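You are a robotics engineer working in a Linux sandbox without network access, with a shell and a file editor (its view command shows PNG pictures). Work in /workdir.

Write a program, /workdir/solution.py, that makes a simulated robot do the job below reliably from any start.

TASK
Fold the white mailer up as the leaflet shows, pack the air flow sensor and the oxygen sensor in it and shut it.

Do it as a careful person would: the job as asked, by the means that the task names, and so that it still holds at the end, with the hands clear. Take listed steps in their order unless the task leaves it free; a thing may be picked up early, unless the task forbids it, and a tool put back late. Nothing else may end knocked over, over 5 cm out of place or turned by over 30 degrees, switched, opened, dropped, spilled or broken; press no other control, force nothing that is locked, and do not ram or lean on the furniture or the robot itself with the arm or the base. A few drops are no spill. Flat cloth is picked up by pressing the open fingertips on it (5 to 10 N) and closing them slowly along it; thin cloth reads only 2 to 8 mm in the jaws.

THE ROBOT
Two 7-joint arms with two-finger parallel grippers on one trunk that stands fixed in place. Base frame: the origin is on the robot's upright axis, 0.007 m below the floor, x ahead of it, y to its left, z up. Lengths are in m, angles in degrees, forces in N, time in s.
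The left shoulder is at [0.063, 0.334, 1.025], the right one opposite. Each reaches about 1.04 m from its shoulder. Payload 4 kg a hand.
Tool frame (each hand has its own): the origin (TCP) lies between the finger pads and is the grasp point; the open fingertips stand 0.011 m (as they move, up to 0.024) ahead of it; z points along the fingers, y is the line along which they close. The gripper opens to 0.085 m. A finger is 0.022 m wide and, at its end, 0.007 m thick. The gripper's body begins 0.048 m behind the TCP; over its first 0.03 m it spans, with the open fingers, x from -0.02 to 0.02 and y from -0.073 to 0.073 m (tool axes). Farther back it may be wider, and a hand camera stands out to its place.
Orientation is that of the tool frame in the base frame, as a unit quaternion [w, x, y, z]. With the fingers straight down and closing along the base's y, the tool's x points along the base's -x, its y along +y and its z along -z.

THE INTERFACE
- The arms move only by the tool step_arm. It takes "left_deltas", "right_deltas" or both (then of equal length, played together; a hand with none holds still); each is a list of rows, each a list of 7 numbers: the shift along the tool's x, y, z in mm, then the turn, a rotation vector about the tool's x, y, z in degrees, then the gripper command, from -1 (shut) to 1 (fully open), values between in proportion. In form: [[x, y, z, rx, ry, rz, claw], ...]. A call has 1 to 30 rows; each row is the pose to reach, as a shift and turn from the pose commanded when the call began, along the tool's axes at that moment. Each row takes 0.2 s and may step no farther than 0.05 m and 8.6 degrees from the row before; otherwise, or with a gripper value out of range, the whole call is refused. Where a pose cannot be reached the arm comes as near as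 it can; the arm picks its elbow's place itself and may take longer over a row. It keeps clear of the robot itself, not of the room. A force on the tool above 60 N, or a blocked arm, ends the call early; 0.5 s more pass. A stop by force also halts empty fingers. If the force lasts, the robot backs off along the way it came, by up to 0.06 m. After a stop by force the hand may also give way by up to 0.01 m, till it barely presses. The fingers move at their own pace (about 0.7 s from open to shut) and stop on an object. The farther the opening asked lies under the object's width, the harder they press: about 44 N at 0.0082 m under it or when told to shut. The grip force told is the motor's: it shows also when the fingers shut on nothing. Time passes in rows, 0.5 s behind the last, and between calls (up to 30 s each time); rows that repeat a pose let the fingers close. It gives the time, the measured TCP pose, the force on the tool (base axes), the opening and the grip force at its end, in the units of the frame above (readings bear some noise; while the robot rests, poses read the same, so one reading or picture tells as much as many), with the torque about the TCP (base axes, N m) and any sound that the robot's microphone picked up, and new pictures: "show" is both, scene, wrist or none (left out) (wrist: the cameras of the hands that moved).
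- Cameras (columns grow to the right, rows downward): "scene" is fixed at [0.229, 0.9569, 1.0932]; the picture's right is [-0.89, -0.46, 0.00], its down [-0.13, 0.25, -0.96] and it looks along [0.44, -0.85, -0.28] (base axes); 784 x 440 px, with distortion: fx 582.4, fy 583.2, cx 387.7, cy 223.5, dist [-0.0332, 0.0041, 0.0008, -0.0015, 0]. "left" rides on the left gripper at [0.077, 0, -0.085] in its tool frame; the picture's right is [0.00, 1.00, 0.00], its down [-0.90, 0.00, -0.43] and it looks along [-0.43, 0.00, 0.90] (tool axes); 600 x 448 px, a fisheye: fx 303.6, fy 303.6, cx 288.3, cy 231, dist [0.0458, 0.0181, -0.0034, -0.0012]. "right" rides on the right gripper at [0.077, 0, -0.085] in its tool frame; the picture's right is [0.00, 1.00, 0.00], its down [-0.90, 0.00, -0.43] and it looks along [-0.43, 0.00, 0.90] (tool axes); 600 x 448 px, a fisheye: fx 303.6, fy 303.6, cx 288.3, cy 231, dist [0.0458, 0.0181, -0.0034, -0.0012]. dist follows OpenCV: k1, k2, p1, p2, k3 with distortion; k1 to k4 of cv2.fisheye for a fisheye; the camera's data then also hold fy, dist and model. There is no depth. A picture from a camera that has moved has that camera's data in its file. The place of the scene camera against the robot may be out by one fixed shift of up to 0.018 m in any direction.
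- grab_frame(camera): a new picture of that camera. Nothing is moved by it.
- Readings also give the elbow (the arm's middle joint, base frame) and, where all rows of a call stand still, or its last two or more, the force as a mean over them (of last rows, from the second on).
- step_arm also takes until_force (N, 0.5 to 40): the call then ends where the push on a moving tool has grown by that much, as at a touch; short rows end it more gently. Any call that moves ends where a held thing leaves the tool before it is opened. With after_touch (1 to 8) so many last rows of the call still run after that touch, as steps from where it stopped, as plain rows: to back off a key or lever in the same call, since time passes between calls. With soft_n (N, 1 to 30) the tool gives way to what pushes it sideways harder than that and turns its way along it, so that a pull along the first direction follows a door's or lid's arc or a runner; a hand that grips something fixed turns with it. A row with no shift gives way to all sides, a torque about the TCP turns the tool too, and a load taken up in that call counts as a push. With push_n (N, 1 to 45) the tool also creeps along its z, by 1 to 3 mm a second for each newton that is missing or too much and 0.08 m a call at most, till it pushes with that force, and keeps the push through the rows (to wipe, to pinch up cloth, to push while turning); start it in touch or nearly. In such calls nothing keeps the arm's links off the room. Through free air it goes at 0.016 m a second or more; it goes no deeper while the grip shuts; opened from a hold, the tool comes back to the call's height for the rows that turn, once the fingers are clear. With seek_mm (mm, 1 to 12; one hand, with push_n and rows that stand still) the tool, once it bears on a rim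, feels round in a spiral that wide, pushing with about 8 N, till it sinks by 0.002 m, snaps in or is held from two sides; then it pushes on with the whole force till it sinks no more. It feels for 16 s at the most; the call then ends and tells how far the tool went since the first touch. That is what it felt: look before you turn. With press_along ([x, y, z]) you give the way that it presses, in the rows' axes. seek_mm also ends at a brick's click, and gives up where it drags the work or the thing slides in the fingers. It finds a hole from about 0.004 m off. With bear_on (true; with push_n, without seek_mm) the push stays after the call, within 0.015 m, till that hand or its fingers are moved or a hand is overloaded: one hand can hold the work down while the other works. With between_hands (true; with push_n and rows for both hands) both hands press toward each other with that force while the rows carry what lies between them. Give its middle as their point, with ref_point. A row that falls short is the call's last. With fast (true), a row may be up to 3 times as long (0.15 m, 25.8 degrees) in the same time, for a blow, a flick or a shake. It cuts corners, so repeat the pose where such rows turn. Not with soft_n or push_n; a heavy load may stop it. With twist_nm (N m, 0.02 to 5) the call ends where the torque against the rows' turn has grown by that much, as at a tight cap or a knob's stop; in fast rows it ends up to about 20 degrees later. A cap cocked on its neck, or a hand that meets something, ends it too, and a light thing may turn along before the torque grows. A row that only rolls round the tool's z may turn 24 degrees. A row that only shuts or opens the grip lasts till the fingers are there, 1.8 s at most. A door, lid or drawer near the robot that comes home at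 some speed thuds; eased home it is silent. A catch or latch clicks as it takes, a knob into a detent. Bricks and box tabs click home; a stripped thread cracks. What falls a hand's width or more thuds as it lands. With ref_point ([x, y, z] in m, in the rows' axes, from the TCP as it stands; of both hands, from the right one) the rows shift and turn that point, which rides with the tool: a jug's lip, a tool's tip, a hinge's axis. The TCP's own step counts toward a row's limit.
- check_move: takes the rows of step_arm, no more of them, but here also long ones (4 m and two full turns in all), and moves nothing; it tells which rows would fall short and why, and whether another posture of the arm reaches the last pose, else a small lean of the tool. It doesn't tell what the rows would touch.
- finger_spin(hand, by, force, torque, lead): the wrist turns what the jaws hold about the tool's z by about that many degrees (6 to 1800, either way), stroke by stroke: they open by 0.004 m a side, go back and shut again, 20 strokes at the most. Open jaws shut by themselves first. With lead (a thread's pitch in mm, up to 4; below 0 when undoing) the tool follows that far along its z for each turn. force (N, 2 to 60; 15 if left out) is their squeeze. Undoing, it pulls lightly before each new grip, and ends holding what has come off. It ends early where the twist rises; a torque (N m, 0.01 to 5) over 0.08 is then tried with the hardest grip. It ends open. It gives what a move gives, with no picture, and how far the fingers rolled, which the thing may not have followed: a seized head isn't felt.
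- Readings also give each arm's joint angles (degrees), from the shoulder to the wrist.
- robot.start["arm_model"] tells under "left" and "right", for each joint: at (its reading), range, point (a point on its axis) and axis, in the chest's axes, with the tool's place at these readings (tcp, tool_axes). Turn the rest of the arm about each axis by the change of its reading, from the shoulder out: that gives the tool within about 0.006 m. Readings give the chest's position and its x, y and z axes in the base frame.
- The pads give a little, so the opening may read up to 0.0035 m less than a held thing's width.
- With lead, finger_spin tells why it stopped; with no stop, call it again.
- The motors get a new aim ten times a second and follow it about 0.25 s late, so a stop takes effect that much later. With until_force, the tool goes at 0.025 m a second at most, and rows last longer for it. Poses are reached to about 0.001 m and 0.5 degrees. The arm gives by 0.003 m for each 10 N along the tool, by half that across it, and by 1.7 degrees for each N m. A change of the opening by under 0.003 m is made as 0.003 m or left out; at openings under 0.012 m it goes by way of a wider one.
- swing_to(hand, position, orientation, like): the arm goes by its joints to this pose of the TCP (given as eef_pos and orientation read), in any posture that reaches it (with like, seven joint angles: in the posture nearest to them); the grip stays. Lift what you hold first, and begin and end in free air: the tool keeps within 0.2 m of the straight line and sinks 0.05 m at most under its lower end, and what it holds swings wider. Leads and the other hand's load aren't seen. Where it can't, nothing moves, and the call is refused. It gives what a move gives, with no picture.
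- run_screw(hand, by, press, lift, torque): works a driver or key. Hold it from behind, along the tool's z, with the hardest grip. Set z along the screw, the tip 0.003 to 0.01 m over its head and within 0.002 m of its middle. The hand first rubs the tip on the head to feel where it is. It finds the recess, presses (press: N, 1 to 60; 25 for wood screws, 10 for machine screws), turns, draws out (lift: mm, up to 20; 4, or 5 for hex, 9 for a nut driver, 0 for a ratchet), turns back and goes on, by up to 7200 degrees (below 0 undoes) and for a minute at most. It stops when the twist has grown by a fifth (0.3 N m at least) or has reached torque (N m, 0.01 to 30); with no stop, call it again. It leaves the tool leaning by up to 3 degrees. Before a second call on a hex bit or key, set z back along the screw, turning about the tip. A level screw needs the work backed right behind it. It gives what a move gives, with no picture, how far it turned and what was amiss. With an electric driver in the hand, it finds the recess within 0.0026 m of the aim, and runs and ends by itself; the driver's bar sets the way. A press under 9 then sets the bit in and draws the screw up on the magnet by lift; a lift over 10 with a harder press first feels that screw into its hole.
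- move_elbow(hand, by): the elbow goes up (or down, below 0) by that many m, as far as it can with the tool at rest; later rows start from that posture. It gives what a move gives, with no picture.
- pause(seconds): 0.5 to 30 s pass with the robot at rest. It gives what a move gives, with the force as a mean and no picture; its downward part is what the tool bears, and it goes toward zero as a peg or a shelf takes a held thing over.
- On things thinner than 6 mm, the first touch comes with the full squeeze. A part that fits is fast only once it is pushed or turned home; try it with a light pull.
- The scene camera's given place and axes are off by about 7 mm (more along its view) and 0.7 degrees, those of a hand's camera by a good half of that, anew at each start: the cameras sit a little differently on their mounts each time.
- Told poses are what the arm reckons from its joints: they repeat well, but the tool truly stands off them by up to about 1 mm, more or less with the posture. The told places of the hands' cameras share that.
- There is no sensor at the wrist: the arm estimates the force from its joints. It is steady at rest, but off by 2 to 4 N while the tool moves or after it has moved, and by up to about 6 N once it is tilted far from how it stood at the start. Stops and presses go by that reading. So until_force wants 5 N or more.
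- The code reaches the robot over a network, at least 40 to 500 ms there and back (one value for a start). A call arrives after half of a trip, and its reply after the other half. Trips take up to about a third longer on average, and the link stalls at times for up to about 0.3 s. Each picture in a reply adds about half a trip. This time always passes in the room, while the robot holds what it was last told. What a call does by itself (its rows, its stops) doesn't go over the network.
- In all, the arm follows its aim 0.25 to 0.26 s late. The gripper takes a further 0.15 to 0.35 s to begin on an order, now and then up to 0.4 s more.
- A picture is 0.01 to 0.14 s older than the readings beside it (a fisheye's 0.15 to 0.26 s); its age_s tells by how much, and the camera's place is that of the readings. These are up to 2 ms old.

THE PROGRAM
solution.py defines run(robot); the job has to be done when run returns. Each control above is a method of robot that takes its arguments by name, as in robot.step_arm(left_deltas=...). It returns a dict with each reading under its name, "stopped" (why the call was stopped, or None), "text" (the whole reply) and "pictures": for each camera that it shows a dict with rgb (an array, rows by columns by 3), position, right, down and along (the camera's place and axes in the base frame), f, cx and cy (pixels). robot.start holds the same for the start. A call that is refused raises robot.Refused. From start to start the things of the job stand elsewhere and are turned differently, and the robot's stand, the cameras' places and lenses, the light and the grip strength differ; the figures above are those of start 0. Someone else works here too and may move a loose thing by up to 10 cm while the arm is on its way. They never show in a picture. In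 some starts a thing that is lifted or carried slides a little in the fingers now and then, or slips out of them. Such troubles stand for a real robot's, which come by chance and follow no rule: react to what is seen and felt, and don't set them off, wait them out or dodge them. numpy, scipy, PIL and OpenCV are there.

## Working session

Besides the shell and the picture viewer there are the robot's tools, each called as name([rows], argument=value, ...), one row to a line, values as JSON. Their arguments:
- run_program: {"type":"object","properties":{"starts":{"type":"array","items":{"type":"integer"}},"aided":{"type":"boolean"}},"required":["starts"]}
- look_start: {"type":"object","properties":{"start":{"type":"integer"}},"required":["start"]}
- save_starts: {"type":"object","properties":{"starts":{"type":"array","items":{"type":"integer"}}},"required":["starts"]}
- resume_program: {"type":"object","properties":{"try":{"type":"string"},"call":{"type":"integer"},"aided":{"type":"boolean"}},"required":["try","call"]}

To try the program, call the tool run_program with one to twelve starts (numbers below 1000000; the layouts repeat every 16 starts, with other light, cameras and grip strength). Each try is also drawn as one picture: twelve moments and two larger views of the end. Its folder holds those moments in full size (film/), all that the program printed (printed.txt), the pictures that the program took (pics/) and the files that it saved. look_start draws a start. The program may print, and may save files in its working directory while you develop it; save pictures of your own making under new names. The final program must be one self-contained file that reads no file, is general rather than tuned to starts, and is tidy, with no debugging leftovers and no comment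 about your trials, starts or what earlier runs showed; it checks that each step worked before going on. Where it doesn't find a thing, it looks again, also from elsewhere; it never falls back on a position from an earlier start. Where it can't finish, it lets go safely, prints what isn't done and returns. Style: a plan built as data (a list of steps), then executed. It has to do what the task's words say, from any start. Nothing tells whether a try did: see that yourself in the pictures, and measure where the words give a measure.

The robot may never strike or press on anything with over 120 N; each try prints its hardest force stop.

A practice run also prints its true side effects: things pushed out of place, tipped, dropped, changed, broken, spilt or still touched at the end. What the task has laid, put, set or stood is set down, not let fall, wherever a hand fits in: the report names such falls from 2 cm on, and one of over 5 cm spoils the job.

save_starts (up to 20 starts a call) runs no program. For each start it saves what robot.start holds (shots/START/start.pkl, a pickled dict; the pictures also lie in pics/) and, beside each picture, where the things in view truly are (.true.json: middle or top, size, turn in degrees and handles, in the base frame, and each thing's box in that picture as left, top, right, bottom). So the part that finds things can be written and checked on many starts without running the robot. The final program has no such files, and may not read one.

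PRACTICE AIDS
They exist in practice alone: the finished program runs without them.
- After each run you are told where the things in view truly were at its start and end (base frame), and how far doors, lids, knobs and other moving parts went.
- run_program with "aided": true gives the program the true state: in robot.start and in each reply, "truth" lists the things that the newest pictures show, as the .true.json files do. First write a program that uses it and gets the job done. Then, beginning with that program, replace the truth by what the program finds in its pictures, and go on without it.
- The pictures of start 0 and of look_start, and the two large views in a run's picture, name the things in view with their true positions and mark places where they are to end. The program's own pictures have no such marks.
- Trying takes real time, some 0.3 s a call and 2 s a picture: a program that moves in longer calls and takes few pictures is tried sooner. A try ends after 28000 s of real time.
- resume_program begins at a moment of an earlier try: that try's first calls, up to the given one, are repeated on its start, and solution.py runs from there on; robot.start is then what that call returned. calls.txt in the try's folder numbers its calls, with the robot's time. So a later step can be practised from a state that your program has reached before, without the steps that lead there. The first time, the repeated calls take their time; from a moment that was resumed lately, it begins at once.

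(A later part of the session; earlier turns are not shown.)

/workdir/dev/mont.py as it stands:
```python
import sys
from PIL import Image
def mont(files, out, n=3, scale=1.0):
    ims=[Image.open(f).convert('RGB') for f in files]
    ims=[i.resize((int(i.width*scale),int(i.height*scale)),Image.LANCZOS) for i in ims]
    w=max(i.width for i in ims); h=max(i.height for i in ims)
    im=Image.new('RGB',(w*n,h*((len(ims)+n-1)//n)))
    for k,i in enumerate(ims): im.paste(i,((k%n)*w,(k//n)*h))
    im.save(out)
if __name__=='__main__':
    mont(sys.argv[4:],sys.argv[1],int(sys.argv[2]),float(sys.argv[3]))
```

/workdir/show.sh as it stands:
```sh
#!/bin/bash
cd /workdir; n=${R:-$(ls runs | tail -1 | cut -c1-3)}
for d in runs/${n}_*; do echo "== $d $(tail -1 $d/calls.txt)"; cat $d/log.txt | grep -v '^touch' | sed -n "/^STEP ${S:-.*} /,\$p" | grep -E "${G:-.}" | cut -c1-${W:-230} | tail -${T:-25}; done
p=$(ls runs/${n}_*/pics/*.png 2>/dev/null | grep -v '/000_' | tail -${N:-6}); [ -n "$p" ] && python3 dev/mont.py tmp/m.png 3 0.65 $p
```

run_program(starts=[0,1,2,3,4,5,6,7], aided=true)

```text
start 0: the program ran to its end; ended at 875 s after 449 calls; force stops 0; side effects: none; picture: runs/040_start0/film.png
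truly, at the start (base frame, m): white mailer middle [0.538, 0.216, 0.749], turned -48.0 degrees; air flow sensor middle [0.629, -0.16, 0.756], turned 28.0 degrees; white mailer inside top [0.541, 0.219, 0.75], turned -48.0 degrees; oxygen sensor middle [0.621, 0.55, 0.758], turned -50.0 degrees; white mailer front wall middle [0.478, 0.162, 0.749], turned to 0.0 degrees (shut 90.0, open 0.0); white mailer right front ear middle [0.548, 0.087, 0.749], turned to -0.0 degrees (shut 90.0, open 0.0); white mailer left inner wall middle [0.419, 0.346, 0.749], turned to -0.0 degrees (shut 90.0, open 0.0); white mailer left wall top middle [0.44, 0.323, 0.749], turned to -0.0 degrees (shut 90.0, open 0.0); white mailer left back ear middle [0.527, 0.345, 0.749], turned to 0.0 degrees (shut 90.0, open 0.0); white mailer left outer wall middle [0.462, 0.299, 0.749], turned to -0.0 degrees (shut 90.0, open 0.0); white mailer left front ear middle [0.41, 0.238, 0.749], turned to -0.0 degrees (shut 90.0, open 0.0); white mailer left lid wing middle [0.593, 0.392, 0.749], turned to 0.0 degrees (shut 90.0, open 0.0); white mailer right outer wall middle [0.614, 0.133, 0.749], turned to -0.0 degrees (shut 90.0, open 0.0); white mailer right wall top middle [0.635, 0.109, 0.749], turned to -0.0 degrees (shut 90.0, open 0.0); white mailer back wall middle [0.597, 0.27, 0.749], turned to -0.0 degrees (shut 90.0, open 0.0); white mailer right inner wall middle [0.657, 0.086, 0.749], turned to -0.0 degrees (shut 90.0, open 0.0)
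truly, at the end (base frame, m): white mailer left wall top middle [0.556, 0.083, 0.806], turned to 92.5 degrees (shut 90.0, open 0.0); white mailer right wall top middle [0.585, -0.074, 0.807], turned to 90.8 degrees (shut 90.0, open 0.0); white mailer left outer wall middle [0.555, 0.087, 0.778], turned to 89.5 degrees (shut 90.0, open 0.0); white mailer right outer wall middle [0.586, -0.078, 0.778], turned to 89.5 degrees (shut 90.0, open 0.0); white mailer left inner wall middle [0.556, 0.08, 0.778], turned to 86.8 degrees (shut 90.0, open 0.0); white mailer left lid wing middle [0.559, 0.073, 0.784], turned to 97.2 degrees (shut 90.0, open 0.0); white mailer right inner wall middle [0.584, -0.071, 0.778], turned to 88.4 degrees (shut 90.0, open 0.0); white mailer right lid wing middle [0.585, -0.064, 0.784], turned to 96.7 degrees (shut 90.0, open 0.0); white mailer lid middle [0.571, 0.005, 0.805], turned to 91.4 degrees (shut 90.0, open 0.0); white mailer back wall middle [0.621, 0.014, 0.778], turned to 90.5 degrees (shut 90.0, open 0.0); white mailer front wall middle [0.52, -0.005, 0.777], turned to 90.0 degrees (shut 90.0, open 0.0)
truly, parts that move: white mailer front wall turns from 90 (shut) to 0 (open) degrees: 0 at the start, 0 to 132.8 on the way, 90 at the end; white mailer right front ear turns from 90 (shut) to 0 (open) degrees: -0 at the start, -0 to 144.1 on the way, 89.4 at the end; white mailer left inner wall turns from 90 (shut) to 0 (open) degrees: -0 at the start, -0 to 106.8 on the way, 86.8 at the end; white mailer left wall top turns from 90 (shut) to 0 (open) degrees: -0 at the start, -0.3 to 99.5 on the way, 92.5 at the end; white mailer left back ear turns from 90 (shut) to 0 (open) degrees: 0 at the start, -1.5 to 146 on the way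, 89.4 at the end; white mailer left outer wall turns from 90 (shut) to 0 (open) degrees: -0 at the start, -0 to 90.4 on the way, 89.5 at the end; white mailer left front ear turns from 90 (shut) to 0 (open) degrees: -0 at the start, -0.1 to 147 on the way, 89.4 at the end; white mailer left lid wing turns from 90 (shut) to 0 (open) degrees: 0 at the start, 0 to 163.8 on the way, 97.2 at the end
Trouble in the step 'shut the lid': the lid is not shut
Trouble in the step 'shut the lid': the lid is not shut
Trouble in the step 'shut the lid': the lid is not shut
Trouble in the step 'shut the lid': the lid is not shut

start 1: the program ran to its end; ended at 1007 s after 525 calls; force stops 0; side effects: none; picture: runs/040_start1/film.png
truly, at the start (base frame, m): white mailer middle [0.625, -0.139, 0.751], turned 21.0 degrees; air flow sensor middle [0.682, -0.414, 0.759], turned -133.0 degrees; white mailer inside top [0.623, -0.136, 0.752], turned 21.0 degrees; oxygen sensor middle [0.851, 0.069, 0.76], turned -122.0 degrees; white mailer left front ear middle [0.558, -0.25, 0.751], turned to -0.0 degrees (shut 90.0, open 0.0); white mailer left wall top middle [0.49, -0.192, 0.751], turned to -0.0 degrees (shut 90.0, open 0.0); white mailer left inner wall middle [0.461, -0.204, 0.751], turned to -0.0 degrees (shut 90.0, open 0.0); white mailer left outer wall middle [0.52, -0.18, 0.751], turned to -0.0 degrees (shut 90.0, open 0.0); white mailer front wall middle [0.654, -0.214, 0.751], turned to 0.0 degrees (shut 90.0, open 0.0); white mailer tuck flap middle [0.539, 0.079, 0.751], turned to -0.0 degrees (shut 90.0, open 0.0); white mailer left lid wing middle [0.48, -0.024, 0.751], turned to 0.0 degrees (shut 90.0, open 0.0); white mailer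 lid middle [0.567, 0.009, 0.751], turned to -0.0 degrees (shut 90.0, open 0.0); white mailer left back ear middle [0.501, -0.103, 0.751], turned to 0.0 degrees (shut 90.0, open 0.0); white mailer right lid wing middle [0.653, 0.043, 0.751], turned to 0.0 degrees (shut 90.0, open 0.0); white mailer back wall middle [0.595, -0.064, 0.751], turned to -0.0 degrees (shut 90.0, open 0.0); white mailer right front ear middle [0.749, -0.176, 0.751], turned to -0.0 degrees (shut 90.0, open 0.0)
truly, at the end (base frame, m): white mailer left wall top middle [0.575, 0.078, 0.809], turned to 91.6 degrees (shut 90.0, open 0.0); white mailer right wall top middle [0.579, -0.082, 0.809], turned to 94.7 degrees (shut 90.0, open 0.0); white mailer left outer wall middle [0.575, 0.081, 0.78], turned to 89.5 degrees (shut 90.0, open 0.0); white mailer right outer wall middle [0.579, -0.086, 0.78], turned to 89.5 degrees (shut 90.0, open 0.0); white mailer left inner wall middle [0.575, 0.074, 0.781], turned to 87.7 degrees (shut 90.0, open 0.0); white mailer left lid wing middle [0.576, 0.067, 0.786], turned to 96.4 degrees (shut 90.0, open 0.0); white mailer right inner wall middle [0.579, -0.079, 0.78], turned to 84.5 degrees (shut 90.0, open 0.0); white mailer right lid wing middle [0.58, -0.071, 0.786], turned to 97.7 degrees (shut 90.0, open 0.0); white mailer lid middle [0.577, -0.002, 0.807], turned to 91.5 degrees (shut 90.0, open 0.0); white mailer front wall middle [0.525, -0.004, 0.78], turned to 89.4 degrees (shut 90.0, open 0.0); white mailer back wall middle [0.628, -0.001, 0.78], turned to 91.0 degrees (shut 90.0, open 0.0)
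truly, parts that move: white mailer left front ear turns from 90 (shut) to 0 (open) degrees: -0 at the start, -0.7 to 146.4 on the way, 89.4 at the end; white mailer left wall top turns from 90 (shut) to 0 (open) degrees: -0 at the start, -0.2 to 99.5 on the way, 91.6 at the end; white mailer left inner wall turns from 90 (shut) to 0 (open) degrees: -0 at the start, -0 to 105.3 on the way, 87.7 at the end; white mailer left outer wall turns from 90 (shut) to 0 (open) degrees: -0 at the start, -0 to 90.4 on the way, 89.5 at the end; white mailer front wall turns from 90 (shut) to 0 (open) degrees: 0 at the start, 0 to 134.6 on the way, 89.4 at the end; white mailer tuck flap turns from 90 (shut) to 0 (open) degrees: -0 at the start, -0 to 114 on the way, 88 at the end; white mailer left lid wing turns from 90 (shut) to 0 (open) degrees: 0 at the start, 0 to 163.6 on the way, 96.4 at the end; white mailer lid turns from 90 (shut) to 0 (open) degrees: -0 at the start, -0.9 to 91.5 on the way, 91.5 at the end
Trouble in the step 'fold the front wall': the front wall does not stay up
Trouble in the step 'fold the front wall': the front wall does not stay up
Trouble in the step 'raise the lid off the bench': the holding hand did not land on the card
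Trouble in the step 'raise the lid off the bench': the holding hand did not land on the card
Trouble in the step 'raise the lid off the bench': the holding hand did not land on the card

start 2: the program ran to its end; ended at 928 s after 435 calls; force stops 0; side effects: none; picture: runs/040_start2/film.png
truly, at the start (base frame, m): white mailer middle [0.618, -0.078, 0.744], turned -102.0 degrees; air flow sensor middle [0.535, -0.387, 0.752], turned 153.0 degrees; white mailer inside top [0.622, -0.079, 0.746], turned -102.0 degrees; oxygen sensor middle [0.491, 0.224, 0.754], turned -114.0 degrees; white mailer left front ear middle [0.561, 0.038, 0.744], turned to -0.0 degrees (shut 90.0, open 0.0); white mailer left inner wall middle [0.654, 0.094, 0.744], turned to -0.0 degrees (shut 90.0, open 0.0); white mailer left wall top middle [0.647, 0.064, 0.744], turned to -0.0 degrees (shut 90.0, open 0.0); white mailer left outer wall middle [0.641, 0.032, 0.744], turned to -0.0 degrees (shut 90.0, open 0.0); white mailer front wall middle [0.539, -0.062, 0.744], turned to 0.0 degrees (shut 90.0, open 0.0); white mailer left back ear middle [0.716, 0.006, 0.744], turned to 0.0 degrees (shut 90.0, open 0.0); white mailer right inner wall middle [0.582, -0.251, 0.744], turned to -0.0 degrees (shut 90.0, open 0.0); white mailer right front ear middle [0.519, -0.162, 0.744], turned to -0.0 degrees (shut 90.0, open 0.0); white mailer right wall top middle [0.588, -0.22, 0.744], turned to -0.0 degrees (shut 90.0, open 0.0); white mailer right outer wall middle [0.595, -0.188, 0.744], turned to -0.0 degrees (shut 90.0, open 0.0); white mailer back wall middle [0.697, -0.095, 0.744], turned to -0.0 degrees (shut 90.0, open 0.0); white mailer left lid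 wing middle [0.793, -0.02, 0.744], turned to 0.0 degrees (shut 90.0, open 0.0)
truly, at the end (base frame, m): white mailer left wall top middle [0.56, 0.083, 0.802], turned to 91.4 degrees (shut 90.0, open 0.0); white mailer right wall top middle [0.576, -0.076, 0.802], turned to 94.3 degrees (shut 90.0, open 0.0); white mailer left outer wall middle [0.559, 0.087, 0.774], turned to 89.5 degrees (shut 90.0, open 0.0); white mailer right outer wall middle [0.576, -0.079, 0.774], turned to 89.5 degrees (shut 90.0, open 0.0); white mailer left inner wall middle [0.56, 0.08, 0.774], turned to 87.9 degrees (shut 90.0, open 0.0); white mailer left lid wing middle [0.562, 0.073, 0.779], turned to 96.5 degrees (shut 90.0, open 0.0); white mailer right inner wall middle [0.576, -0.072, 0.774], turned to 84.9 degrees (shut 90.0, open 0.0); white mailer right lid wing middle [0.576, -0.065, 0.779], turned to 96.9 degrees (shut 90.0, open 0.0); white mailer lid middle [0.569, 0.004, 0.8], turned to 91.5 degrees (shut 90.0, open 0.0); white mailer back wall middle [0.619, 0.009, 0.774], turned to 90.8 degrees (shut 90.0, open 0.0); white mailer front wall middle [0.517, -0.002, 0.773], turned to 89.7 degrees (shut 90.0, open 0.0)
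truly, parts that move: white mailer left front ear turns from 90 (shut) to 0 (open) degrees: -0 at the start, -3.1 to 147.4 on the way, 89.4 at the end; white mailer left inner wall turns from 90 (shut) to 0 (open) degrees: -0 at the start, -0 to 104.9 on the way, 87.9 at the end; white mailer left wall top turns from 90 (shut) to 0 (open) degrees: -0 at the start, -0.3 to 99.3 on the way, 91.4 at the end; white mailer left outer wall turns from 90 (shut) to 0 (open) degrees: -0 at the start, -0 to 90.4 on the way, 89.5 at the end; white mailer front wall turns from 90 (shut) to 0 (open) degrees: 0 at the start, 0 to 136.1 on the way, 89.7 at the end; white mailer left back ear turns from 90 (shut) to 0 (open) degrees: 0 at the start, -1.3 to 143.7 on the way, 89.4 at the end; white mailer right inner wall turns from 90 (shut) to 0 (open) degrees: -0 at the start, -0 to 104.2 on the way, 84.9 at the end; white mailer right front ear turns from 90 (shut) to 0 (open) degrees: -0 at the start, -3.1 to 142.9 on the way, 89.4 at the end
Trouble in the step 'shut the lid': the lid is not shut
Trouble in the step 'shut the lid': the lid is not shut
Trouble in the step 'shut the lid': the lid is not shut
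Trouble in the step 'shut the lid': the lid is not shut

start 3: the program ran to its end; ended at 99 s after 60 calls; force stops 0; side effects: none; picture: runs/040_start3/film.png
truly, at the start (base frame, m): white mailer middle [0.634, -0.245, 0.746], turned 151.0 degrees; air flow sensor middle [0.749, -0.493, 0.753], turned 176.0 degrees; white mailer inside top [0.632, -0.249, 0.747], turned 151.0 degrees; oxygen sensor middle [0.716, 0.068, 0.755], turned -27.0 degrees; white mailer tuck flap middle [0.52, -0.45, 0.746], turned to -0.0 degrees (shut 90.0, open 0.0); white mailer right lid wing middle [0.475, -0.34, 0.746], turned to 0.0 degrees (shut 90.0, open 0.0); white mailer lid middle [0.556, -0.385, 0.746], turned to -0.0 degrees (shut 90.0, open 0.0); white mailer right front ear middle [0.582, -0.126, 0.746], turned to -0.0 degrees (shut 90.0, open 0.0); white mailer right back ear middle [0.506, -0.265, 0.746], turned to 0.0 degrees (shut 90.0, open 0.0); white mailer right inner wall middle [0.479, -0.16, 0.746], turned to -0.0 degrees (shut 90.0, open 0.0); white mailer back wall middle [0.594, -0.316, 0.746], turned to -0.0 degrees (shut 90.0, open 0.0); white mailer right wall top middle [0.507, -0.175, 0.746], turned to -0.0 degrees (shut 90.0, open 0.0); white mailer left lid wing middle [0.637, -0.43, 0.746], turned to 0.0 degrees (shut 90.0, open 0.0); white mailer right outer wall middle [0.535, -0.191, 0.746], turned to -0.0 degrees (shut 90.0, open 0.0); white mailer front wall middle [0.672, -0.175, 0.746], turned to 0.0 degrees (shut 90.0, open 0.0); white mailer left back ear middle [0.685, -0.364, 0.746], turned to 0.0 degrees (shut 90.0, open 0.0)
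truly, at the end (base frame, m): white mailer middle [0.634, -0.245, 0.746], turned 151.0 degrees; air flow sensor middle [0.749, -0.493, 0.753], turned 176.0 degrees; white mailer inside top [0.632, -0.249, 0.747], turned 151.0 degrees; oxygen sensor middle [0.703, 0.353, 0.755], turned -40.0 degrees; white mailer left back ear middle [0.685, -0.364, 0.746], turned to 0.0 degrees (shut 90.0, open 0.0); white mailer left inner wall middle [0.788, -0.331, 0.746], turned to -0.0 degrees (shut 90.0, open 0.0); white mailer left lid wing middle [0.637, -0.43, 0.746], turned to 0.0 degrees (shut 90.0, open 0.0); white mailer left wall top middle [0.76, -0.316, 0.746], turned to -0.0 degrees (shut 90.0, open 0.0); white mailer left outer wall middle [0.732, -0.3, 0.746], turned to 0.0 degrees (shut 90.0, open 0.0); white mailer lid middle [0.556, -0.385, 0.746], turned to -0.0 degrees (shut 90.0, open 0.0); white mailer back wall middle [0.594, -0.316, 0.746], turned to 0.0 degrees (shut 90.0, open 0.0); white mailer left front ear middle [0.761, -0.226, 0.746], turned to -0.0 degrees (shut 90.0, open 0.0); white mailer tuck flap middle [0.52, -0.45, 0.746], turned to -0.0 degrees (shut 90.0, open 0.0); glass cleaner can middle [0.981, -0.739, 0.853], turned -105.0 degrees; white mailer front wall middle [0.672, -0.175, 0.746], turned to -0.0 degrees (shut 90.0, open 0.0); white mailer right lid wing middle [0.475, -0.34, 0.746], turned to 0.0 degrees (shut 90.0, open 0.0)
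truly, parts that move: white mailer tuck flap turns from 90 (shut) to 0 (open) degrees: -0 at the start, -0 to -0 on the way, -0 at the end; white mailer right lid wing turns from 90 (shut) to 0 (open) degrees: 0 at the start, 0 to 0 on the way, 0 at the end; white mailer lid turns from 90 (shut) to 0 (open) degrees: -0 at the start, -0 to -0 on the way, -0 at the end; white mailer right front ear turns from 90 (shut) to 0 (open) degrees: -0 at the start, -0 to -0 on the way, -0 at the end; white mailer right back ear turns from 90 (shut) to 0 (open) degrees: 0 at the start, 0 to 0 on the way, 0 at the end; white mailer right inner wall turns from 90 (shut) to 0 (open) degrees: -0 at the start, -0 to -0 on the way, -0 at the end; white mailer back wall turns from 90 (shut) to 0 (open) degrees: -0 at the start, -0 to -0 on the way, 0 at the end; white mailer right wall top turns from 90 (shut) to 0 (open) degrees: -0 at the start, -0 to -0 on the way, -0 at the end
Trouble in the step 'move the air flow sensor out of the way': a hand was held up on its way (the right hand fell short)
Trouble in the step 'move the air flow sensor out of the way': a hand was held up on its way (the right hand fell short)
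Trouble in the step 'move the air flow sensor out of the way': a hand was held up on its way (the right hand fell short)
Trouble in the step 'move the air flow sensor out of the way': a hand was held up on its way (the right hand fell short)

start 4: the program ran to its end; ended at 740 s after 364 calls; force stops 0; side effects: none; picture: runs/040_start4/film.png
truly, at the start (base frame, m): white mailer middle [0.642, 0.197, 0.744], turned -96.0 degrees; air flow sensor middle [0.855, -0.153, 0.752], turned 172.0 degrees; white mailer inside top [0.646, 0.197, 0.746], turned -96.0 degrees; oxygen sensor middle [0.742, 0.478, 0.754], turned 96.0 degrees; white mailer left front ear middle [0.573, 0.307, 0.744], turned to -0.0 degrees (shut 90.0, open 0.0); white mailer left wall top middle [0.656, 0.341, 0.744], turned to -0.0 degrees (shut 90.0, open 0.0); white mailer left outer wall middle [0.653, 0.309, 0.744], turned to -0.0 degrees (shut 90.0, open 0.0); white mailer left inner wall middle [0.659, 0.373, 0.744], turned to -0.0 degrees (shut 90.0, open 0.0); white mailer front wall middle [0.562, 0.205, 0.744], turned to 0.0 degrees (shut 90.0, open 0.0); white mailer left back ear middle [0.731, 0.291, 0.744], turned to 0.0 degrees (shut 90.0, open 0.0); white mailer right front ear middle [0.553, 0.103, 0.744], turned to -0.0 degrees (shut 90.0, open 0.0); white mailer back wall middle [0.722, 0.189, 0.744], turned to -0.0 degrees (shut 90.0, open 0.0); white mailer right outer wall middle [0.631, 0.085, 0.744], turned to -0.0 degrees (shut 90.0, open 0.0); white mailer left lid wing middle [0.81, 0.274, 0.744], turned to 0.0 degrees (shut 90.0, open 0.0); white mailer right wall top middle [0.628, 0.053, 0.744], turned to -0.0 degrees (shut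 90.0, open 0.0); white mailer right back ear middle [0.711, 0.088, 0.744], turned to 0.0 degrees (shut 90.0, open 0.0)
truly, at the end (base frame, m): white mailer left wall top middle [0.597, 0.082, 0.803], turned to 88.6 degrees (shut 90.0, open 0.0); white mailer right wall top middle [0.599, -0.079, 0.802], turned to 94.6 degrees (shut 90.0, open 0.0); white mailer right outer wall middle [0.599, -0.082, 0.774], turned to 89.5 degrees (shut 90.0, open 0.0); white mailer left outer wall middle [0.597, 0.085, 0.774], turned to 89.5 degrees (shut 90.0, open 0.0); white mailer left inner wall middle [0.597, 0.078, 0.774], turned to 90.7 degrees (shut 90.0, open 0.0); white mailer right inner wall middle [0.599, -0.075, 0.774], turned to 84.7 degrees (shut 90.0, open 0.0); white mailer right lid wing middle [0.6, -0.069, 0.779], turned to 94.2 degrees (shut 90.0, open 0.0); white mailer left lid wing middle [0.598, 0.071, 0.779], turned to 96.4 degrees (shut 90.0, open 0.0); white mailer lid middle [0.599, 0.001, 0.8], turned to 91.4 degrees (shut 90.0, open 0.0); white mailer back wall middle [0.649, 0.002, 0.774], turned to 91.0 degrees (shut 90.0, open 0.0); white mailer front wall middle [0.546, 0.001, 0.773], turned to 89.4 degrees (shut 90.0, open 0.0)
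truly, parts that move: white mailer left front ear turns from 90 (shut) to 0 (open) degrees: -0 at the start, -0.8 to 145.9 on the way, 89.4 at the end; white mailer left wall top turns from 90 (shut) to 0 (open) degrees: -0 at the start, -0.3 to 99.5 on the way, 88.6 at the end; white mailer left outer wall turns from 90 (shut) to 0 (open) degrees: -0 at the start, -0 to 90.4 on the way, 89.5 at the end; white mailer left inner wall turns from 90 (shut) to 0 (open) degrees: -0 at the start, -0 to 108.9 on the way, 90.7 at the end; white mailer front wall turns from 90 (shut) to 0 (open) degrees: 0 at the start, 0 to 134.6 on the way, 89.4 at the end; white mailer left back ear turns from 90 (shut) to 0 (open) degrees: 0 at the start, -1.6 to 148.3 on the way, 89.4 at the end; white mailer right front ear turns from 90 (shut) to 0 (open) degrees: -0 at the start, -0.8 to 143.4 on the way, 89.4 at the end; white mailer back wall turns from 90 (shut) to 0 (open) degrees: -0 at the start, -0 to 91 on the way, 91 at the end

start 5: the program ran to its end; ended at 1082 s after 487 calls; force stops 0; side effects: none; picture: runs/040_start5/film.png
truly, at the start (base frame, m): white mailer middle [0.534, -0.099, 0.751], turned -41.0 degrees; air flow sensor middle [0.585, -0.397, 0.759], turned -116.0 degrees; white mailer inside top [0.537, -0.096, 0.752], turned -41.0 degrees; oxygen sensor middle [0.795, 0.18, 0.76], turned 176.0 degrees; white mailer right front ear middle [0.56, -0.226, 0.751], turned to -0.0 degrees (shut 90.0, open 0.0); white mailer front wall middle [0.482, -0.16, 0.751], turned to 0.0 degrees (shut 90.0, open 0.0); white mailer right outer wall middle [0.62, -0.173, 0.751], turned to -0.0 degrees (shut 90.0, open 0.0); white mailer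 left front ear middle [0.405, -0.093, 0.751], turned to -0.0 degrees (shut 90.0, open 0.0); white mailer right wall top middle [0.644, -0.194, 0.751], turned to -0.0 degrees (shut 90.0, open 0.0); white mailer right inner wall middle [0.668, -0.214, 0.751], turned to -0.0 degrees (shut 90.0, open 0.0); white mailer left outer wall middle [0.449, -0.026, 0.751], turned to -0.0 degrees (shut 90.0, open 0.0); white mailer right back ear middle [0.664, -0.106, 0.751], turned to 0.0 degrees (shut 90.0, open 0.0); white mailer back wall middle [0.587, -0.038, 0.751], turned to -0.0 degrees (shut 90.0, open 0.0); white mailer left wall top middle [0.425, -0.005, 0.751], turned to -0.0 degrees (shut 90.0, open 0.0); white mailer left inner wall middle [0.401, 0.016, 0.751], turned to -0.0 degrees (shut 90.0, open 0.0)
truly, at the end (base frame, m): white mailer middle [0.579, 0.004, 0.751], turned -79.0 degrees; white mailer left wall top middle [0.564, 0.082, 0.809], turned to 90.8 degrees (shut 90.0, open 0.0); white mailer right wall top middle [0.595, -0.075, 0.809], turned to 93.3 degrees (shut 90.0, open 0.0); white mailer left outer wall middle [0.563, 0.086, 0.78], turned to 89.5 degrees (shut 90.0, open 0.0); white mailer right outer wall middle [0.595, -0.078, 0.78], turned to 89.5 degrees (shut 90.0, open 0.0); white mailer left inner wall middle [0.564, 0.079, 0.781], turned to 88.4 degrees (shut 90.0, open 0.0); white mailer left lid wing middle [0.567, 0.072, 0.786], turned to 96.7 degrees (shut 90.0, open 0.0); white mailer right inner wall middle [0.594, -0.071, 0.78], turned to 86.0 degrees (shut 90.0, open 0.0); white mailer right lid wing middle [0.594, -0.065, 0.786], turned to 94.2 degrees (shut 90.0, open 0.0); white mailer lid middle [0.58, 0.004, 0.807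], turned to 91.5 degrees (shut 90.0, open 0.0); white mailer tuck flap middle [0.532, -0.006, 0.78], turned to 88.1 degrees (shut 90.0, open 0.0); white mailer back wall middle [0.63, 0.014, 0.78], turned to 90.4 degrees (shut 90.0, open 0.0); white mailer front wall middle [0.529, -0.006, 0.78], turned to 90.0 degrees (shut 90.0, open 0.0); leaflet middle [0.964, -0.092, 0.882], turned -91.0 degrees
truly, parts that move: white mailer right front ear turns from 90 (shut) to 0 (open) degrees: -0 at the start, -0 to 146.7 on the way, 89.4 at the end; white mailer front wall turns from 90 (shut) to 0 (open) degrees: 0 at the start, 0 to 131 on the way, 90 at the end; white mailer right outer wall turns from 90 (shut) to 0 (open) degrees: -0 at the start, -0 to 90.4 on the way, 89.5 at the end; white mailer left front ear turns from 90 (shut) to 0 (open) degrees: -0 at the start, -0 to 146.2 on the way, 89.4 at the end; white mailer right wall top turns from 90 (shut) to 0 (open) degrees: -0 at the start, -0.2 to 99.3 on the way, 93.3 at the end; white mailer right inner wall turns from 90 (shut) to 0 (open) degrees: -0 at the start, -0 to 105 on the way, 86 at the end; white mailer left outer wall turns from 90 (shut) to 0 (open) degrees: -0 at the start, -0 to 90.4 on the way, 89.5 at the end; white mailer right back ear turns from 90 (shut) to 0 (open) degrees: 0 at the start, -1.2 to 142.4 on the way, 89.4 at the end
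Trouble in the step 'move the oxygen sensor out of the way': the left hand fell short
Trouble in the step 'move the oxygen sensor out of the way': the left hand fell short
Trouble in the step 'move the oxygen sensor out of the way': the fingers missed the oxygen sensor
Trouble in the step 'shut the lid': the lid is not shut
Trouble in the step 'shut the lid': the lid is not shut
Trouble in the step 'shut the lid': the lid is not shut

start 6: the program ran to its end; ended at 1015 s after 534 calls; force stops 0; side effects: none; picture: runs/040_start6/film.png
truly, at the start (base frame, m): white mailer middle [0.588, -0.051, 0.747], turned -108.0 degrees; air flow sensor middle [0.634, -0.397, 0.754], turned -173.0 degrees; white mailer inside top [0.592, -0.052, 0.748], turned -108.0 degrees; oxygen sensor middle [0.715, 0.13, 0.756], turned -38.0 degrees; white mailer left front ear middle [0.544, 0.071, 0.747], turned to -0.0 degrees (shut 90.0, open 0.0); white mailer left wall top middle [0.632, 0.087, 0.747], turned to -0.0 degrees (shut 90.0, open 0.0); white mailer left inner wall middle [0.642, 0.117, 0.747], turned to -0.0 degrees (shut 90.0, open 0.0); white mailer left outer wall middle [0.622, 0.056, 0.747], turned to -0.0 degrees (shut 90.0, open 0.0); white mailer front wall middle [0.512, -0.026, 0.747], turned to 0.0 degrees (shut 90.0, open 0.0); white mailer right inner wall middle [0.534, -0.219, 0.747], turned to -0.0 degrees (shut 90.0, open 0.0); white mailer right wall top middle [0.544, -0.189, 0.747], turned to -0.0 degrees (shut 90.0, open 0.0); white mailer left back ear middle [0.694, 0.022, 0.747], turned to 0.0 degrees (shut 90.0, open 0.0); white mailer right outer wall middle [0.554, -0.158, 0.747], turned to -0.0 degrees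 (shut 90.0, open 0.0); white mailer right back ear middle [0.632, -0.173, 0.747], turned to 0.0 degrees (shut 90.0, open 0.0); white mailer right front ear middle [0.481, -0.124, 0.747], turned to -0.0 degrees (shut 90.0, open 0.0); white mailer back wall middle [0.665, -0.076, 0.747], turned to -0.0 degrees (shut 90.0, open 0.0)
truly, at the end (base frame, m): white mailer right wall top middle [0.57, -0.088, 0.804], turned to 94.3 degrees (shut 90.0, open 0.0); white mailer left wall top middle [0.556, 0.072, 0.805], turned to 89.8 degrees (shut 90.0, open 0.0); white mailer right outer wall middle [0.57, -0.091, 0.776], turned to 89.5 degrees (shut 90.0, open 0.0); white mailer left outer wall middle [0.555, 0.075, 0.776], turned to 89.5 degrees (shut 90.0, open 0.0); white mailer right lid wing middle [0.571, -0.078, 0.782], turned to 94.3 degrees (shut 90.0, open 0.0); white mailer right inner wall middle [0.569, -0.084, 0.776], turned to 85.0 degrees (shut 90.0, open 0.0); white mailer left inner wall middle [0.556, 0.068, 0.777], turned to 89.5 degrees (shut 90.0, open 0.0); white mailer left lid wing middle [0.558, 0.062, 0.783], turned to 96.0 degrees (shut 90.0, open 0.0); white mailer lid middle [0.564, -0.008, 0.803], turned to 91.4 degrees (shut 90.0, open 0.0); white mailer back wall middle [0.614, -0.003, 0.776], turned to 90.0 degrees (shut 90.0, open 0.0); white mailer front wall middle [0.512, -0.013, 0.775], turned to 90.4 degrees (shut 90.0, open 0.0)
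truly, parts that move: white mailer left front ear turns from 90 (shut) to 0 (open) degrees: -0 at the start, -1.2 to 148.9 on the way, 89.4 at the end; white mailer left wall top turns from 90 (shut) to 0 (open) degrees: -0 at the start, -0.2 to 99 on the way, 89.8 at the end; white mailer left inner wall turns from 90 (shut) to 0 (open) degrees: -0 at the start, -0 to 110.6 on the way, 89.5 at the end; white mailer left outer wall turns from 90 (shut) to 0 (open) degrees: -0 at the start, -0.4 to 90.4 on the way, 89.5 at the end; white mailer front wall turns from 90 (shut) to 0 (open) degrees: 0 at the start, 0 to 134.6 on the way, 90.4 at the end; white mailer right inner wall turns from 90 (shut) to 0 (open) degrees: -0 at the start, -0.1 to 111.1 on the way, 85 at the end; white mailer right wall top turns from 90 (shut) to 0 (open) degrees: -0 at the start, -0.2 to 98.8 on the way, 94.3 at the end; white mailer left back ear turns from 90 (shut) to 0 (open) degrees: 0 at the start, -0.8 to 145.2 on the way, 89.4 at the end
Trouble in the step 'raise the lid off the bench': the holding hand did not land on the card
Trouble in the step 'raise the lid off the bench': the holding hand did not land on the card
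Trouble in the step 'fold the back wall': a hand was held up on its way (stopped in row 2 (left hand): the held thing left the tool; the commanded pose is now the measured one)
Trouble in the step 'roll the right side over its ears': the right tab did not click into its slot
Trouble in the step 'shut the lid': the lid is not shut
Trouble in the step 'shut the lid': the lid is not shut
Trouble in the step 'shut the lid': the lid is not shut
Trouble in the step 'shut the lid': the lid is not shut

start 7: the program ran to its end; ended at 871 s after 436 calls; force stops 0; side effects: none; picture: runs/040_start7/film.png
truly, at the start (base frame, m): white mailer middle [0.6, -0.201, 0.75], turned -45.0 degrees; air flow sensor middle [0.639, -0.451, 0.757], turned -138.0 degrees; white mailer inside top [0.603, -0.198, 0.751], turned -45.0 degrees; oxygen sensor middle [0.522, 0.092, 0.759], turned -165.0 degrees; white mailer left lid wing middle [0.646, -0.022, 0.75], turned to 0.0 degrees (shut 90.0, open 0.0); white mailer left back ear middle [0.583, -0.073, 0.75], turned to 0.0 degrees (shut 90.0, open 0.0); white mailer left inner wall middle [0.475, -0.077, 0.75], turned to -0.0 degrees (shut 90.0, open 0.0); white mailer right front ear middle [0.617, -0.329, 0.75], turned to -0.0 degrees (shut 90.0, open 0.0); white mailer left wall top middle [0.497, -0.099, 0.75], turned to -0.0 degrees (shut 90.0, open 0.0); white mailer left outer wall middle [0.52, -0.122, 0.75], turned to -0.0 degrees (shut 90.0, open 0.0); white mailer front wall middle [0.544, -0.258, 0.75], turned to 0.0 degrees (shut 90.0, open 0.0); white mailer right inner wall middle [0.725, -0.325, 0.75], turned to -0.0 degrees (shut 90.0, open 0.0); white mailer lid middle [0.712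, -0.087, 0.75], turned to -0.0 degrees (shut 90.0, open 0.0); white mailer right wall top middle [0.703, -0.303, 0.75], turned to -0.0 degrees (shut 90.0, open 0.0); white mailer right outer wall middle [0.68, -0.28, 0.75], turned to -0.0 degrees (shut 90.0, open 0.0); white mailer back wall middle [0.657, -0.143, 0.75], turned to -0.0 degrees (shut 90.0, open 0.0)
truly, at the end (base frame, m): white mailer left wall top middle [0.555, 0.083, 0.808], turned to 88.9 degrees (shut 90.0, open 0.0); white mailer right wall top middle [0.582, -0.075, 0.808], turned to 88.8 degrees (shut 90.0, open 0.0); white mailer left outer wall middle [0.555, 0.086, 0.779], turned to 89.5 degrees (shut 90.0, open 0.0); white mailer right outer wall middle [0.583, -0.079, 0.779], turned to 89.5 degrees (shut 90.0, open 0.0); white mailer left inner wall middle [0.556, 0.079, 0.78], turned to 90.4 degrees (shut 90.0, open 0.0); white mailer left lid wing middle [0.559, 0.073, 0.785], turned to 96.6 degrees (shut 90.0, open 0.0); white mailer right inner wall middle [0.582, -0.072, 0.78], turned to 90.5 degrees (shut 90.0, open 0.0); white mailer right lid wing middle [0.582, -0.064, 0.785], turned to 97.9 degrees (shut 90.0, open 0.0); white mailer lid middle [0.57, 0.004, 0.806], turned to 91.4 degrees (shut 90.0, open 0.0); white mailer back wall middle [0.619, 0.012, 0.779], turned to 90.3 degrees (shut 90.0, open 0.0); white mailer front wall middle [0.518, -0.005, 0.778], turned to 90.2 degrees (shut 90.0, open 0.0); leaflet middle [0.944, -0.119, 0.881], turned -93.0 degrees
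truly, parts that move: white mailer left lid wing turns from 90 (shut) to 0 (open) degrees: 0 at the start, 0 to 162.9 on the way, 96.6 at the end; white mailer left back ear turns from 90 (shut) to 0 (open) degrees: 0 at the start, -1.2 to 145.8 on the way, 89.4 at the end; white mailer left inner wall turns from 90 (shut) to 0 (open) degrees: -0 at the start, -0 to 106.7 on the way, 90.4 at the end; white mailer right front ear turns from 90 (shut) to 0 (open) degrees: -0 at the start, -1.3 to 143.5 on the way, 89.4 at the end; white mailer left wall top turns from 90 (shut) to 0 (open) degrees: -0 at the start, -0.2 to 99 on the way, 88.9 at the end; white mailer left outer wall turns from 90 (shut) to 0 (open) degrees: -0 at the start, -0 to 90.4 on the way, 89.5 at the end; white mailer front wall turns from 90 (shut) to 0 (open) degrees: 0 at the start, 0 to 135 on the way, 90.2 at the end; white mailer right inner wall turns from 90 (shut) to 0 (open) degrees: -0 at the start, -0 to 106.9 on the way, 90.5 at the end
Trouble in the step 'shut the lid': the lid is not shut
Trouble in the step 'shut the lid': the lid is not shut
Trouble in the step 'shut the lid': the lid is not shut
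Trouble in the step 'shut the lid': the lid is not shut
```

```bash
cd /workdir && G='TROUBLE|FAILED|ALL DONE' W=200 T=6 ./show.sh
```

```text
== runs/040_start0 449 875.3 s grab_frame
  peek TROUBLE the lid is not shut #35 t=736.7 L[ 1.4 -0.3 -0.9] R[ 0.  -4.2 -1.9] box [548.    1.  748.8] -90.0 t0 eLF=89 eRF=89 eLB=89 eRB=89 Lo=90 Lt=92 Li=87 Ro=90 Rt=91 Ri=88 wL=97 wR=97
  peek TROUBLE the lid is not shut #38 t=783.0 L[ 0.2  0.4 -2.5] R[ 0.9 -4.1 -3. ] box [555.6   1.7 748.8] -86.1 t0 eLF=89 eRF=89 eLB=89 eRB=89 Lo=90 Lt=92 Li=87 Ro=90 Rt=91 Ri=88 wL=97 wR=97
  peek TROUBLE the lid is not shut #41 t=830.6 L[-0.3 -0.4 -1.6] R[ 0.  -4.1 -2.2] box [563.7   3.1 748.8] -82.2 t0 eLF=89 eRF=89 eLB=89 eRB=89 Lo=90 Lt=92 Li=87 Ro=90 Rt=91 Ri=88 wL=97 wR=97
  peek TROUBLE the lid is not shut #44 t=875.1 L[ 1.5  0.2 -1.3] R[ 1.2 -4.6 -2.1] box [570.3   4.6 748.8] -79.4 t0 eLF=89 eRF=89 eLB=89 eRB=89 Lo=90 Lt=92 Li=87 Ro=90 Rt=91 Ri=88 wL=97 wR=97
FAILED
== runs/040_start1 525 1007.4 s move_elbow
  peek TROUBLE the front wall does not stay up #19 t=218.5 L[1.4 0.8 0.9] R[-4.2  0.2  0.5] box [582.9  -0.3 751. ] -89.6 t0 
  peek TROUBLE the front wall does not stay up #22 t=262.9 L[2.1 0.6 1.3] R[-3.4  0.  -0.9] box [584.1  -0.3 751. ] -89.5 t0 
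  peek TROUBLE the holding hand did not land on the card #26 t=329.6 L[ 1.4 -0.5  4.3] R[-4.2 -2.5 -1.1] box [577.4  -0.9 760.7] -90.0 t6 F=80 B=16 eLF=-1 eRF=-1 Lo=1 lid=6 wR=8
  peek TROUBLE the holding hand did not land on the card #29 t=366.7 L[ 1.  -0.4  3. ] R[-3.4 -2.2 -1.2] box [587.5  -1.7 764.9] -90.8 t9 F=80 B=14 eLF=-1 eRF=-1 eLB=1 Lo=1 Lt=1 lid=5 wR=8
  peek TROUBLE the holding hand did not land on the card #32 t=404.1 L[ 1.3 -1.7  3.7] R[-2.1 -0.6  0.9] box [585.1  -1.3 763.6] -90.9 t8 F=80 B=15 eLF=-1 eRF=-1 Lo=1 Lt=1 lid=5 wR=7
ALL DONE 1007.4
== runs/040_start2 435 927.5 s grab_frame
  peek TROUBLE the lid is not shut #33 t=768.4 L[-2.6  2.  -0.4] R[ 1.3 -0.3 -2.8] box [552.7   1.  744. ] -90.9 t0 eLF=89 eRF=89 eLB=90 eRB=90 Lo=90 Lt=91 Li=88 Ro=90 Rt=94 Ri=85 wL=96 wR=97
  peek TROUBLE the lid is not shut #36 t=821.5 L[-2.1  0.3  0.1] R[ 2.3 -0.5 -1.4] box [558.   2. 744.] -88.6 t0 eLF=89 eRF=89 eLB=89 eRB=90 Lo=90 Lt=91 Li=88 Ro=90 Rt=94 Ri=85 wL=96 wR=97
  peek TROUBLE the lid is not shut #39 t=875.2 L[-2.6  0.2  0.7] R[ 1.1 -1.1 -1.3] box [562.3   2.1 744. ] -86.9 t0 eLF=89 eRF=89 eLB=89 eRB=90 Lo=90 Lt=91 Li=88 Ro=90 Rt=94 Ri=85 wL=96 wR=97
  peek TROUBLE the lid is not shut #42 t=926.9 L[-2.7 -0.3 -2.5] R[ 1.3 -0.2 -1.3] box [567.7   3.6 744. ] -84.1 t0 eLF=89 eRF=89 eLB=89 eRB=89 Lo=90 Lt=91 Li=88 Ro=90 Rt=94 Ri=85 wL=96 wR=97
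FAILED
== runs/040_start3 60 99.3 s grab_frame
  peek TROUBLE a hand was held up on its way (the right hand fell short) #5 t=69.0 L[ 1.2 -1.3 -1.9] R[ 0.5 -1.2  0.2] box [ 633.7 -245.1  746. ] 150.9 t0 
  peek TROUBLE a hand was held up on its way (the right hand fell short) #7 t=79.4 L[ 0.8 -2.1 -1.8] R[ 0.3 -0.9 -0.1] box [ 633.7 -245.1  746. ] 150.9 t0 
  peek TROUBLE a hand was held up on its way (the right hand fell short) #9 t=89.2 L[ 0.9 -2.2 -1.4] R[-1.2 -2.1 -0.9] box [ 633.7 -245.1  746. ] 150.9 t0 
  peek TROUBLE a hand was held up on its way (the right hand fell short) #11 t=99.1 L[ 1.2 -2.4 -2.3] R[ 0.7 -1.7  1.2] box [ 633.7 -245.1  746. ] 150.9 t0 
FAILED
== runs/040_start4 364 740.4 s step_arm
ALL DONE 740.4
== runs/040_start5 487 1082.3 s move_elbow
  peek TROUBLE the left hand fell short #8 t=101.5 L[ 1.1 -1.6  0.6] R[-1.6  1.4 -0.3] box [534.7 -99.3 751. ] -40.6 t0 
  peek TROUBLE the fingers missed the oxygen sensor #13 t=140.5 L[ 0.2 -2.1  1. ] R[-1.  -0.3 -0.3] box [534.7 -99.3 751. ] -40.6 t0 
  peek TROUBLE the lid is not shut #45 t=918.2 L[ 0.1 -1.9  0.3] R[-1.3  1.  -1.3] box [551.6   2.3 750.9] -91.8 t0 eLF=89 eRF=89 eLB=89 eRB=90 Lo=90 Lt=91 Li=88 Ro=90 Rt=93 Ri=86 wL=97 wR=94
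  peek TROUBLE the lid is not shut #48 t=972.0 L[ 1.6 -2.7  1.2] R[-1.3  0.5 -0.8] box [559.4   2.3 750.9] -88.9 t0 eLF=89 eRF=89 eLB=89 eRB=89 Lo=90 Lt=91 Li=88 Ro=90 Rt=93 Ri=86 wL=97 wR=94
  peek TROUBLE the lid is not shut #51 t=1026.6 L[ 0.5 -4.2 -1. ] R[-0.2  0.4 -1.2] box [567.7   2.7 750.9] -85.1 t0 eLF=89 eRF=89 eLB=89 eRB=89 Lo=90 Lt=91 Li=88 Ro=90 Rt=93 Ri=86 wL=97 wR=94
ALL DONE 1082.3
== runs/040_start6 534 1015.2 s grab_frame
  peek TROUBLE the right tab did not click into its slot #32 t=579.0 L[-0.3  0.2  0.8] R[-0.4 -1.7 -1.8] box [548.6  -1.  746.9] -92.9 t0 eLF=89 eRF=90 eLB=89 eRB=90 Lo=90 Lt=91 Li=88 Ro=90 Rt=70 Ri=1
  peek TROUBLE the lid is not shut #43 t=874.6 L[-0.8 -0.8 -0.9] R[ 0.5 -2.4 -2.5] box [548.   -4.1 746.8] -93.5 t0 eLF=89 eRF=89 eLB=89 eRB=90 Lo=90 Lt=90 Li=90 Ro=90 Rt=94 Ri=85 wL=96 wR=94
  peek TROUBLE the lid is not shut #46 t=919.3 L[0.2 1.2 0.3] R[-1.  -1.6 -2.2] box [552.   -5.3 746.8] -91.4 t0 eLF=89 eRF=89 eLB=89 eRB=89 Lo=90 Lt=90 Li=90 Ro=90 Rt=94 Ri=85 wL=96 wR=94
  peek TROUBLE the lid is not shut #49 t=965.4 L[-0.5  0.2  0.1] R[-1.8 -3.4 -0.7] box [557.   -6.7 746.8] -88.6 t0 eLF=89 eRF=89 eLB=89 eRB=89 Lo=90 Lt=90 Li=90 Ro=90 Rt=94 Ri=85 wL=96 wR=94
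  peek TROUBLE the lid is not shut #52 t=1015.1 L[-1.6 -0.8 -0.6] R[-1.5 -0.4 -1.1] box [562.6  -8.  746.8] -84.9 t0 eLF=89 eRF=89 eLB=89 eRB=89 Lo=90 Lt=90 Li=90 Ro=90 Rt=94 Ri=85 wL=96 wR=94
FAILED
== runs/040_start7 436 870.4 s grab_frame
  peek TROUBLE the lid is not shut #33 t=722.3 L[-1.9  2.6  0.3] R[-0.3  0.1  2.3] box [551.3   2.  749.8] -89.1 t0 eLF=89 eRF=89 eLB=89 eRB=89 Lo=90 Lt=88 Li=91 Ro=90 Rt=89 Ri=90 wL=97 wR=98
  peek TROUBLE the lid is not shut #36 t=772.5 L[-0.3  2.   0.6] R[-0.5  1.2  2.8] box [557.4   2.1 749.8] -86.1 t0 eLF=89 eRF=89 eLB=89 eRB=89 Lo=90 Lt=89 Li=91 Ro=90 Rt=89 Ri=90 wL=97 wR=98
  peek TROUBLE the lid is not shut #39 t=820.5 L[-0.6  0.9  1.8] R[0.5 0.4 1.9] box [563.3   3.1 749.8] -83.4 t0 eLF=89 eRF=89 eLB=89 eRB=89 Lo=90 Lt=89 Li=90 Ro=90 Rt=89 Ri=90 wL=97 wR=98
  peek TROUBLE the lid is not shut #42 t=870.2 L[-1.   1.5  0.4] R[-1.3 -0.1  1.2] box [569.    3.9 749.8] -80.3 t0 eLF=89 eRF=89 eLB=89 eRB=89 Lo=90 Lt=89 Li=90 Ro=90 Rt=89 Ri=90 wL=97 wR=98
FAILED
```

```bash
cd /workdir && for n in 0 1 2 4 5 6 7; do sed -n '/^STEP 20/,$p' runs/040_start$n/log.txt | grep look | head -1 | cut -c1-110; done; echo; sed -n '/^STEP 7/,/^STEP 10/p' runs/040_start1/log.txt | cut -c1-170 | grep -v TROUBLE; grep -E 'fold_front|bend' runs/040_start1/joints.txt | head -12 | cut -c1-120
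```

```text
  look 240/321 span150 #34 box [548.   -0.3 748.9] -90.1 err [ 0.  -1.3  0.1] -0.1 F=90? B=90? lid=91? tuck=70
  look 167/219 span150 #55 box [575.7  -3.5 750.7] -88.5 err [-1.3 -1.4 -0.1] 0.1 F=90? B=90? lid=87? tuck=91?
  look 235/381 span150 #32 box [552.7   0.8 743.5] -91.1 err [-0.  -0.2 -0.5] -0.1 F=90? B=90? lid=90? tuck=60
  look 181/207 #33 box [598.    1.4 743.9] -89.3 err [-0.   0.1 -0.2] -0.0 F=90? B=90? lid=87? tuck=91? eLF=90
  look 261/354 span150 #44 box [551.7   2.2 751.2] -91.6 err [ 0.2 -0.1  0.3] 0.1 F=90? B=90? lid=91? tuck=61?
  look 276/373 span150 #42 box [549.   -5.2 746.1] -93.8 err [ 1.  -1.1 -0.7] -0.3 F=90? B=90? lid=90? tuck=61
  look 290/374 #32 box [551.9   1.8 750. ] -88.8 err [ 0.6 -0.2  0.2] 0.3 F=90? B=90? lid=90? tuck=63? eLF=90 

STEP 7 sight the cameras in t=153.1
  calib True [4.7 1.  5.9][-0.1  0.2  0.7] [-4.  -4.3 -3.5][-0.1  0.1  0.2] #17 box [582.1  -1.2 750.7] -89.7 
STEP 8 fold the front wall t=174.3
hold -0.6019276735289623
  peek bent #17 t=199.8 L[-0.4  1.1 34.9] R[-0.2 -0.8  1.8] box [583.3  -1.  751.1] -89.6 t0 F=133
  look 419/429 #18 box [582.6  -1.4 750.7] -89.7 err [-0.2 -1.1 -0.3] -0.1 F=24?
  look 419/429 #20 box [582.6  -1.4 750.7] -89.7 err [-0.2 -1.1 -0.3] -0.1 F=24?
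hold -0.701927673528985
  peek bent #20 t=244.8 L[-0.5  0.2 33.6] R[-1.9 -3.3  2.6] box [584.1  -0.7 751. ] -89.6 t0 F=134
  look 415/430 #21 box [583.7  -1.4 750.7] -89.5 err [-0.4 -1.1 -0.3] -0.0 F=24?
  look 419/431 #23 box [583.8  -1.4 750.7] -89.5 err [-0.4 -1.1 -0.3] -0.0 F=23?
hold -0.9019276735290305
  peek bent #23 t=289.5 L[-0.7  0.7 34. ] R[-1.7 -2.5  1.8] box [585.1  -0.7 751. ] -89.6 t0 F=135 eLF=-1 eRF=-1
  look 478/527 #24 box [584.7  -1.6 750.7] -89.6 err [-0.3 -1.3 -0.3] 0.0 F=81?
STEP 9 raise the lid off the bench t=305.6
  look 225/236 #25 box [581.1  -0.5 750.7] -90.0 err [-0.7 -1.5 -0.4] -0.0 F=81(+1)
hold 4.314319131871457
  look 436/518 #27 box [569.9  -2.7 750.7] -94.4 err [-1.2 -0.9 -6.6] -0.1 F=101(+21) eLF=-7(-6) eRF=-3(-2) Ro=3(+3)
  look 217/227 #28 box [580.5  -1.2 750.7] -90.3 err [-1.3 -1.1 -4.4] -0.1 F=95 B=0(-5) eLF=-7(-6) Ro=3(+3)
hold 5.014319131871503
  look 462/638 span150 #30 box [577.8  -7.8 750.7] -97.4 err [-1.1 -0.9 -6.5] -0.1 F=97(+18) eLF=-4(-4) eRF=-5(-4) Ro=4(+4)
  look 220/241 #31 box [579.8  -0.2 750.7] -89.9 err [-1.2 -1.1 -4. ] -0.1 F=96(+3) B=0(-5) eLF=-4(-4) Ro=3(+3)
hold 4.814319131871571
  look 455/545 #33 box [577.7  -4.9 750.7] -97.3 err [-1.5 -0.7 -7. ] -0.2 F=83(+4) eLF=3(+4) Ro=3(+3)
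  look 223/233 #34 box [577.8   0.1 750.7] -90.2 err [-1.7 -0.9 -5. ] -0.1 F=83(+5) B=-0(-5) eLF=3(+4) Ro=3(+3)
hold 2.5143191318715026
  peek bent #34 t=455.7 L[ 2.8  1.4 34.2] R[-3.   0.6  0.6] box [579.5   0.6 750.8] -89.5 t0 F=80 B=82 eLF=-1 eRF=-1 eLB=1 Lo=1 Lt=1 lid=9 wR=-1
  look 433/500 #35 box [578.4   0.1 750.7] -89.6 err [-0.2 -0.9 -0.3] -0.2 F=80? B=39?
STEP 10 fold the back wall t=469.4
180.0 step fold_front/hold/call L2 [19,63,-22,56,17,68,-37] w85 f[1,0,2]
183.5 move fold_front/set_elbow/call R0 [-43,99,-119,81,60,82,50] w85 f[-4,0,0]
188.2 step bend/enter/call R19 [14,60,-52,120,105,62,-135] w0 f[0,-2,1]
192.2 step bend/work/call R17 [5,55,-54,107,94,56,-111] w0 f[-1,-1,2]
199.8 paus bend/rest/call
202.6 step bend/work/call R7 [9,53,-56,115,95,59,-122] w0 f[0,-2,-1]
206.9 step bend/leave/call R18 [-45,96,-114,82,56,78,51] w85 f[-3,0,0]
212.1 step fold_front/let_up/call L3 [19,56,-22,51,14,81,-36] w85 f[0,0,-1]
225.7 step fold_front/hold/call L2 [19,63,-21,56,15,69,-36] w85 f[0,0,1]
229.1 move fold_front/set_elbow/call R0 [-44,98,-117,82,59,81,49] w85 f[-3,-1,1]
233.7 step bend/enter/call R19 [14,56,-50,120,102,59,-134] w0 f[0,-2,-1]
237.3 step bend/work/call R15 [7,54,-51,107,92,54,-111] w0 f[-2,-3,3]
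```

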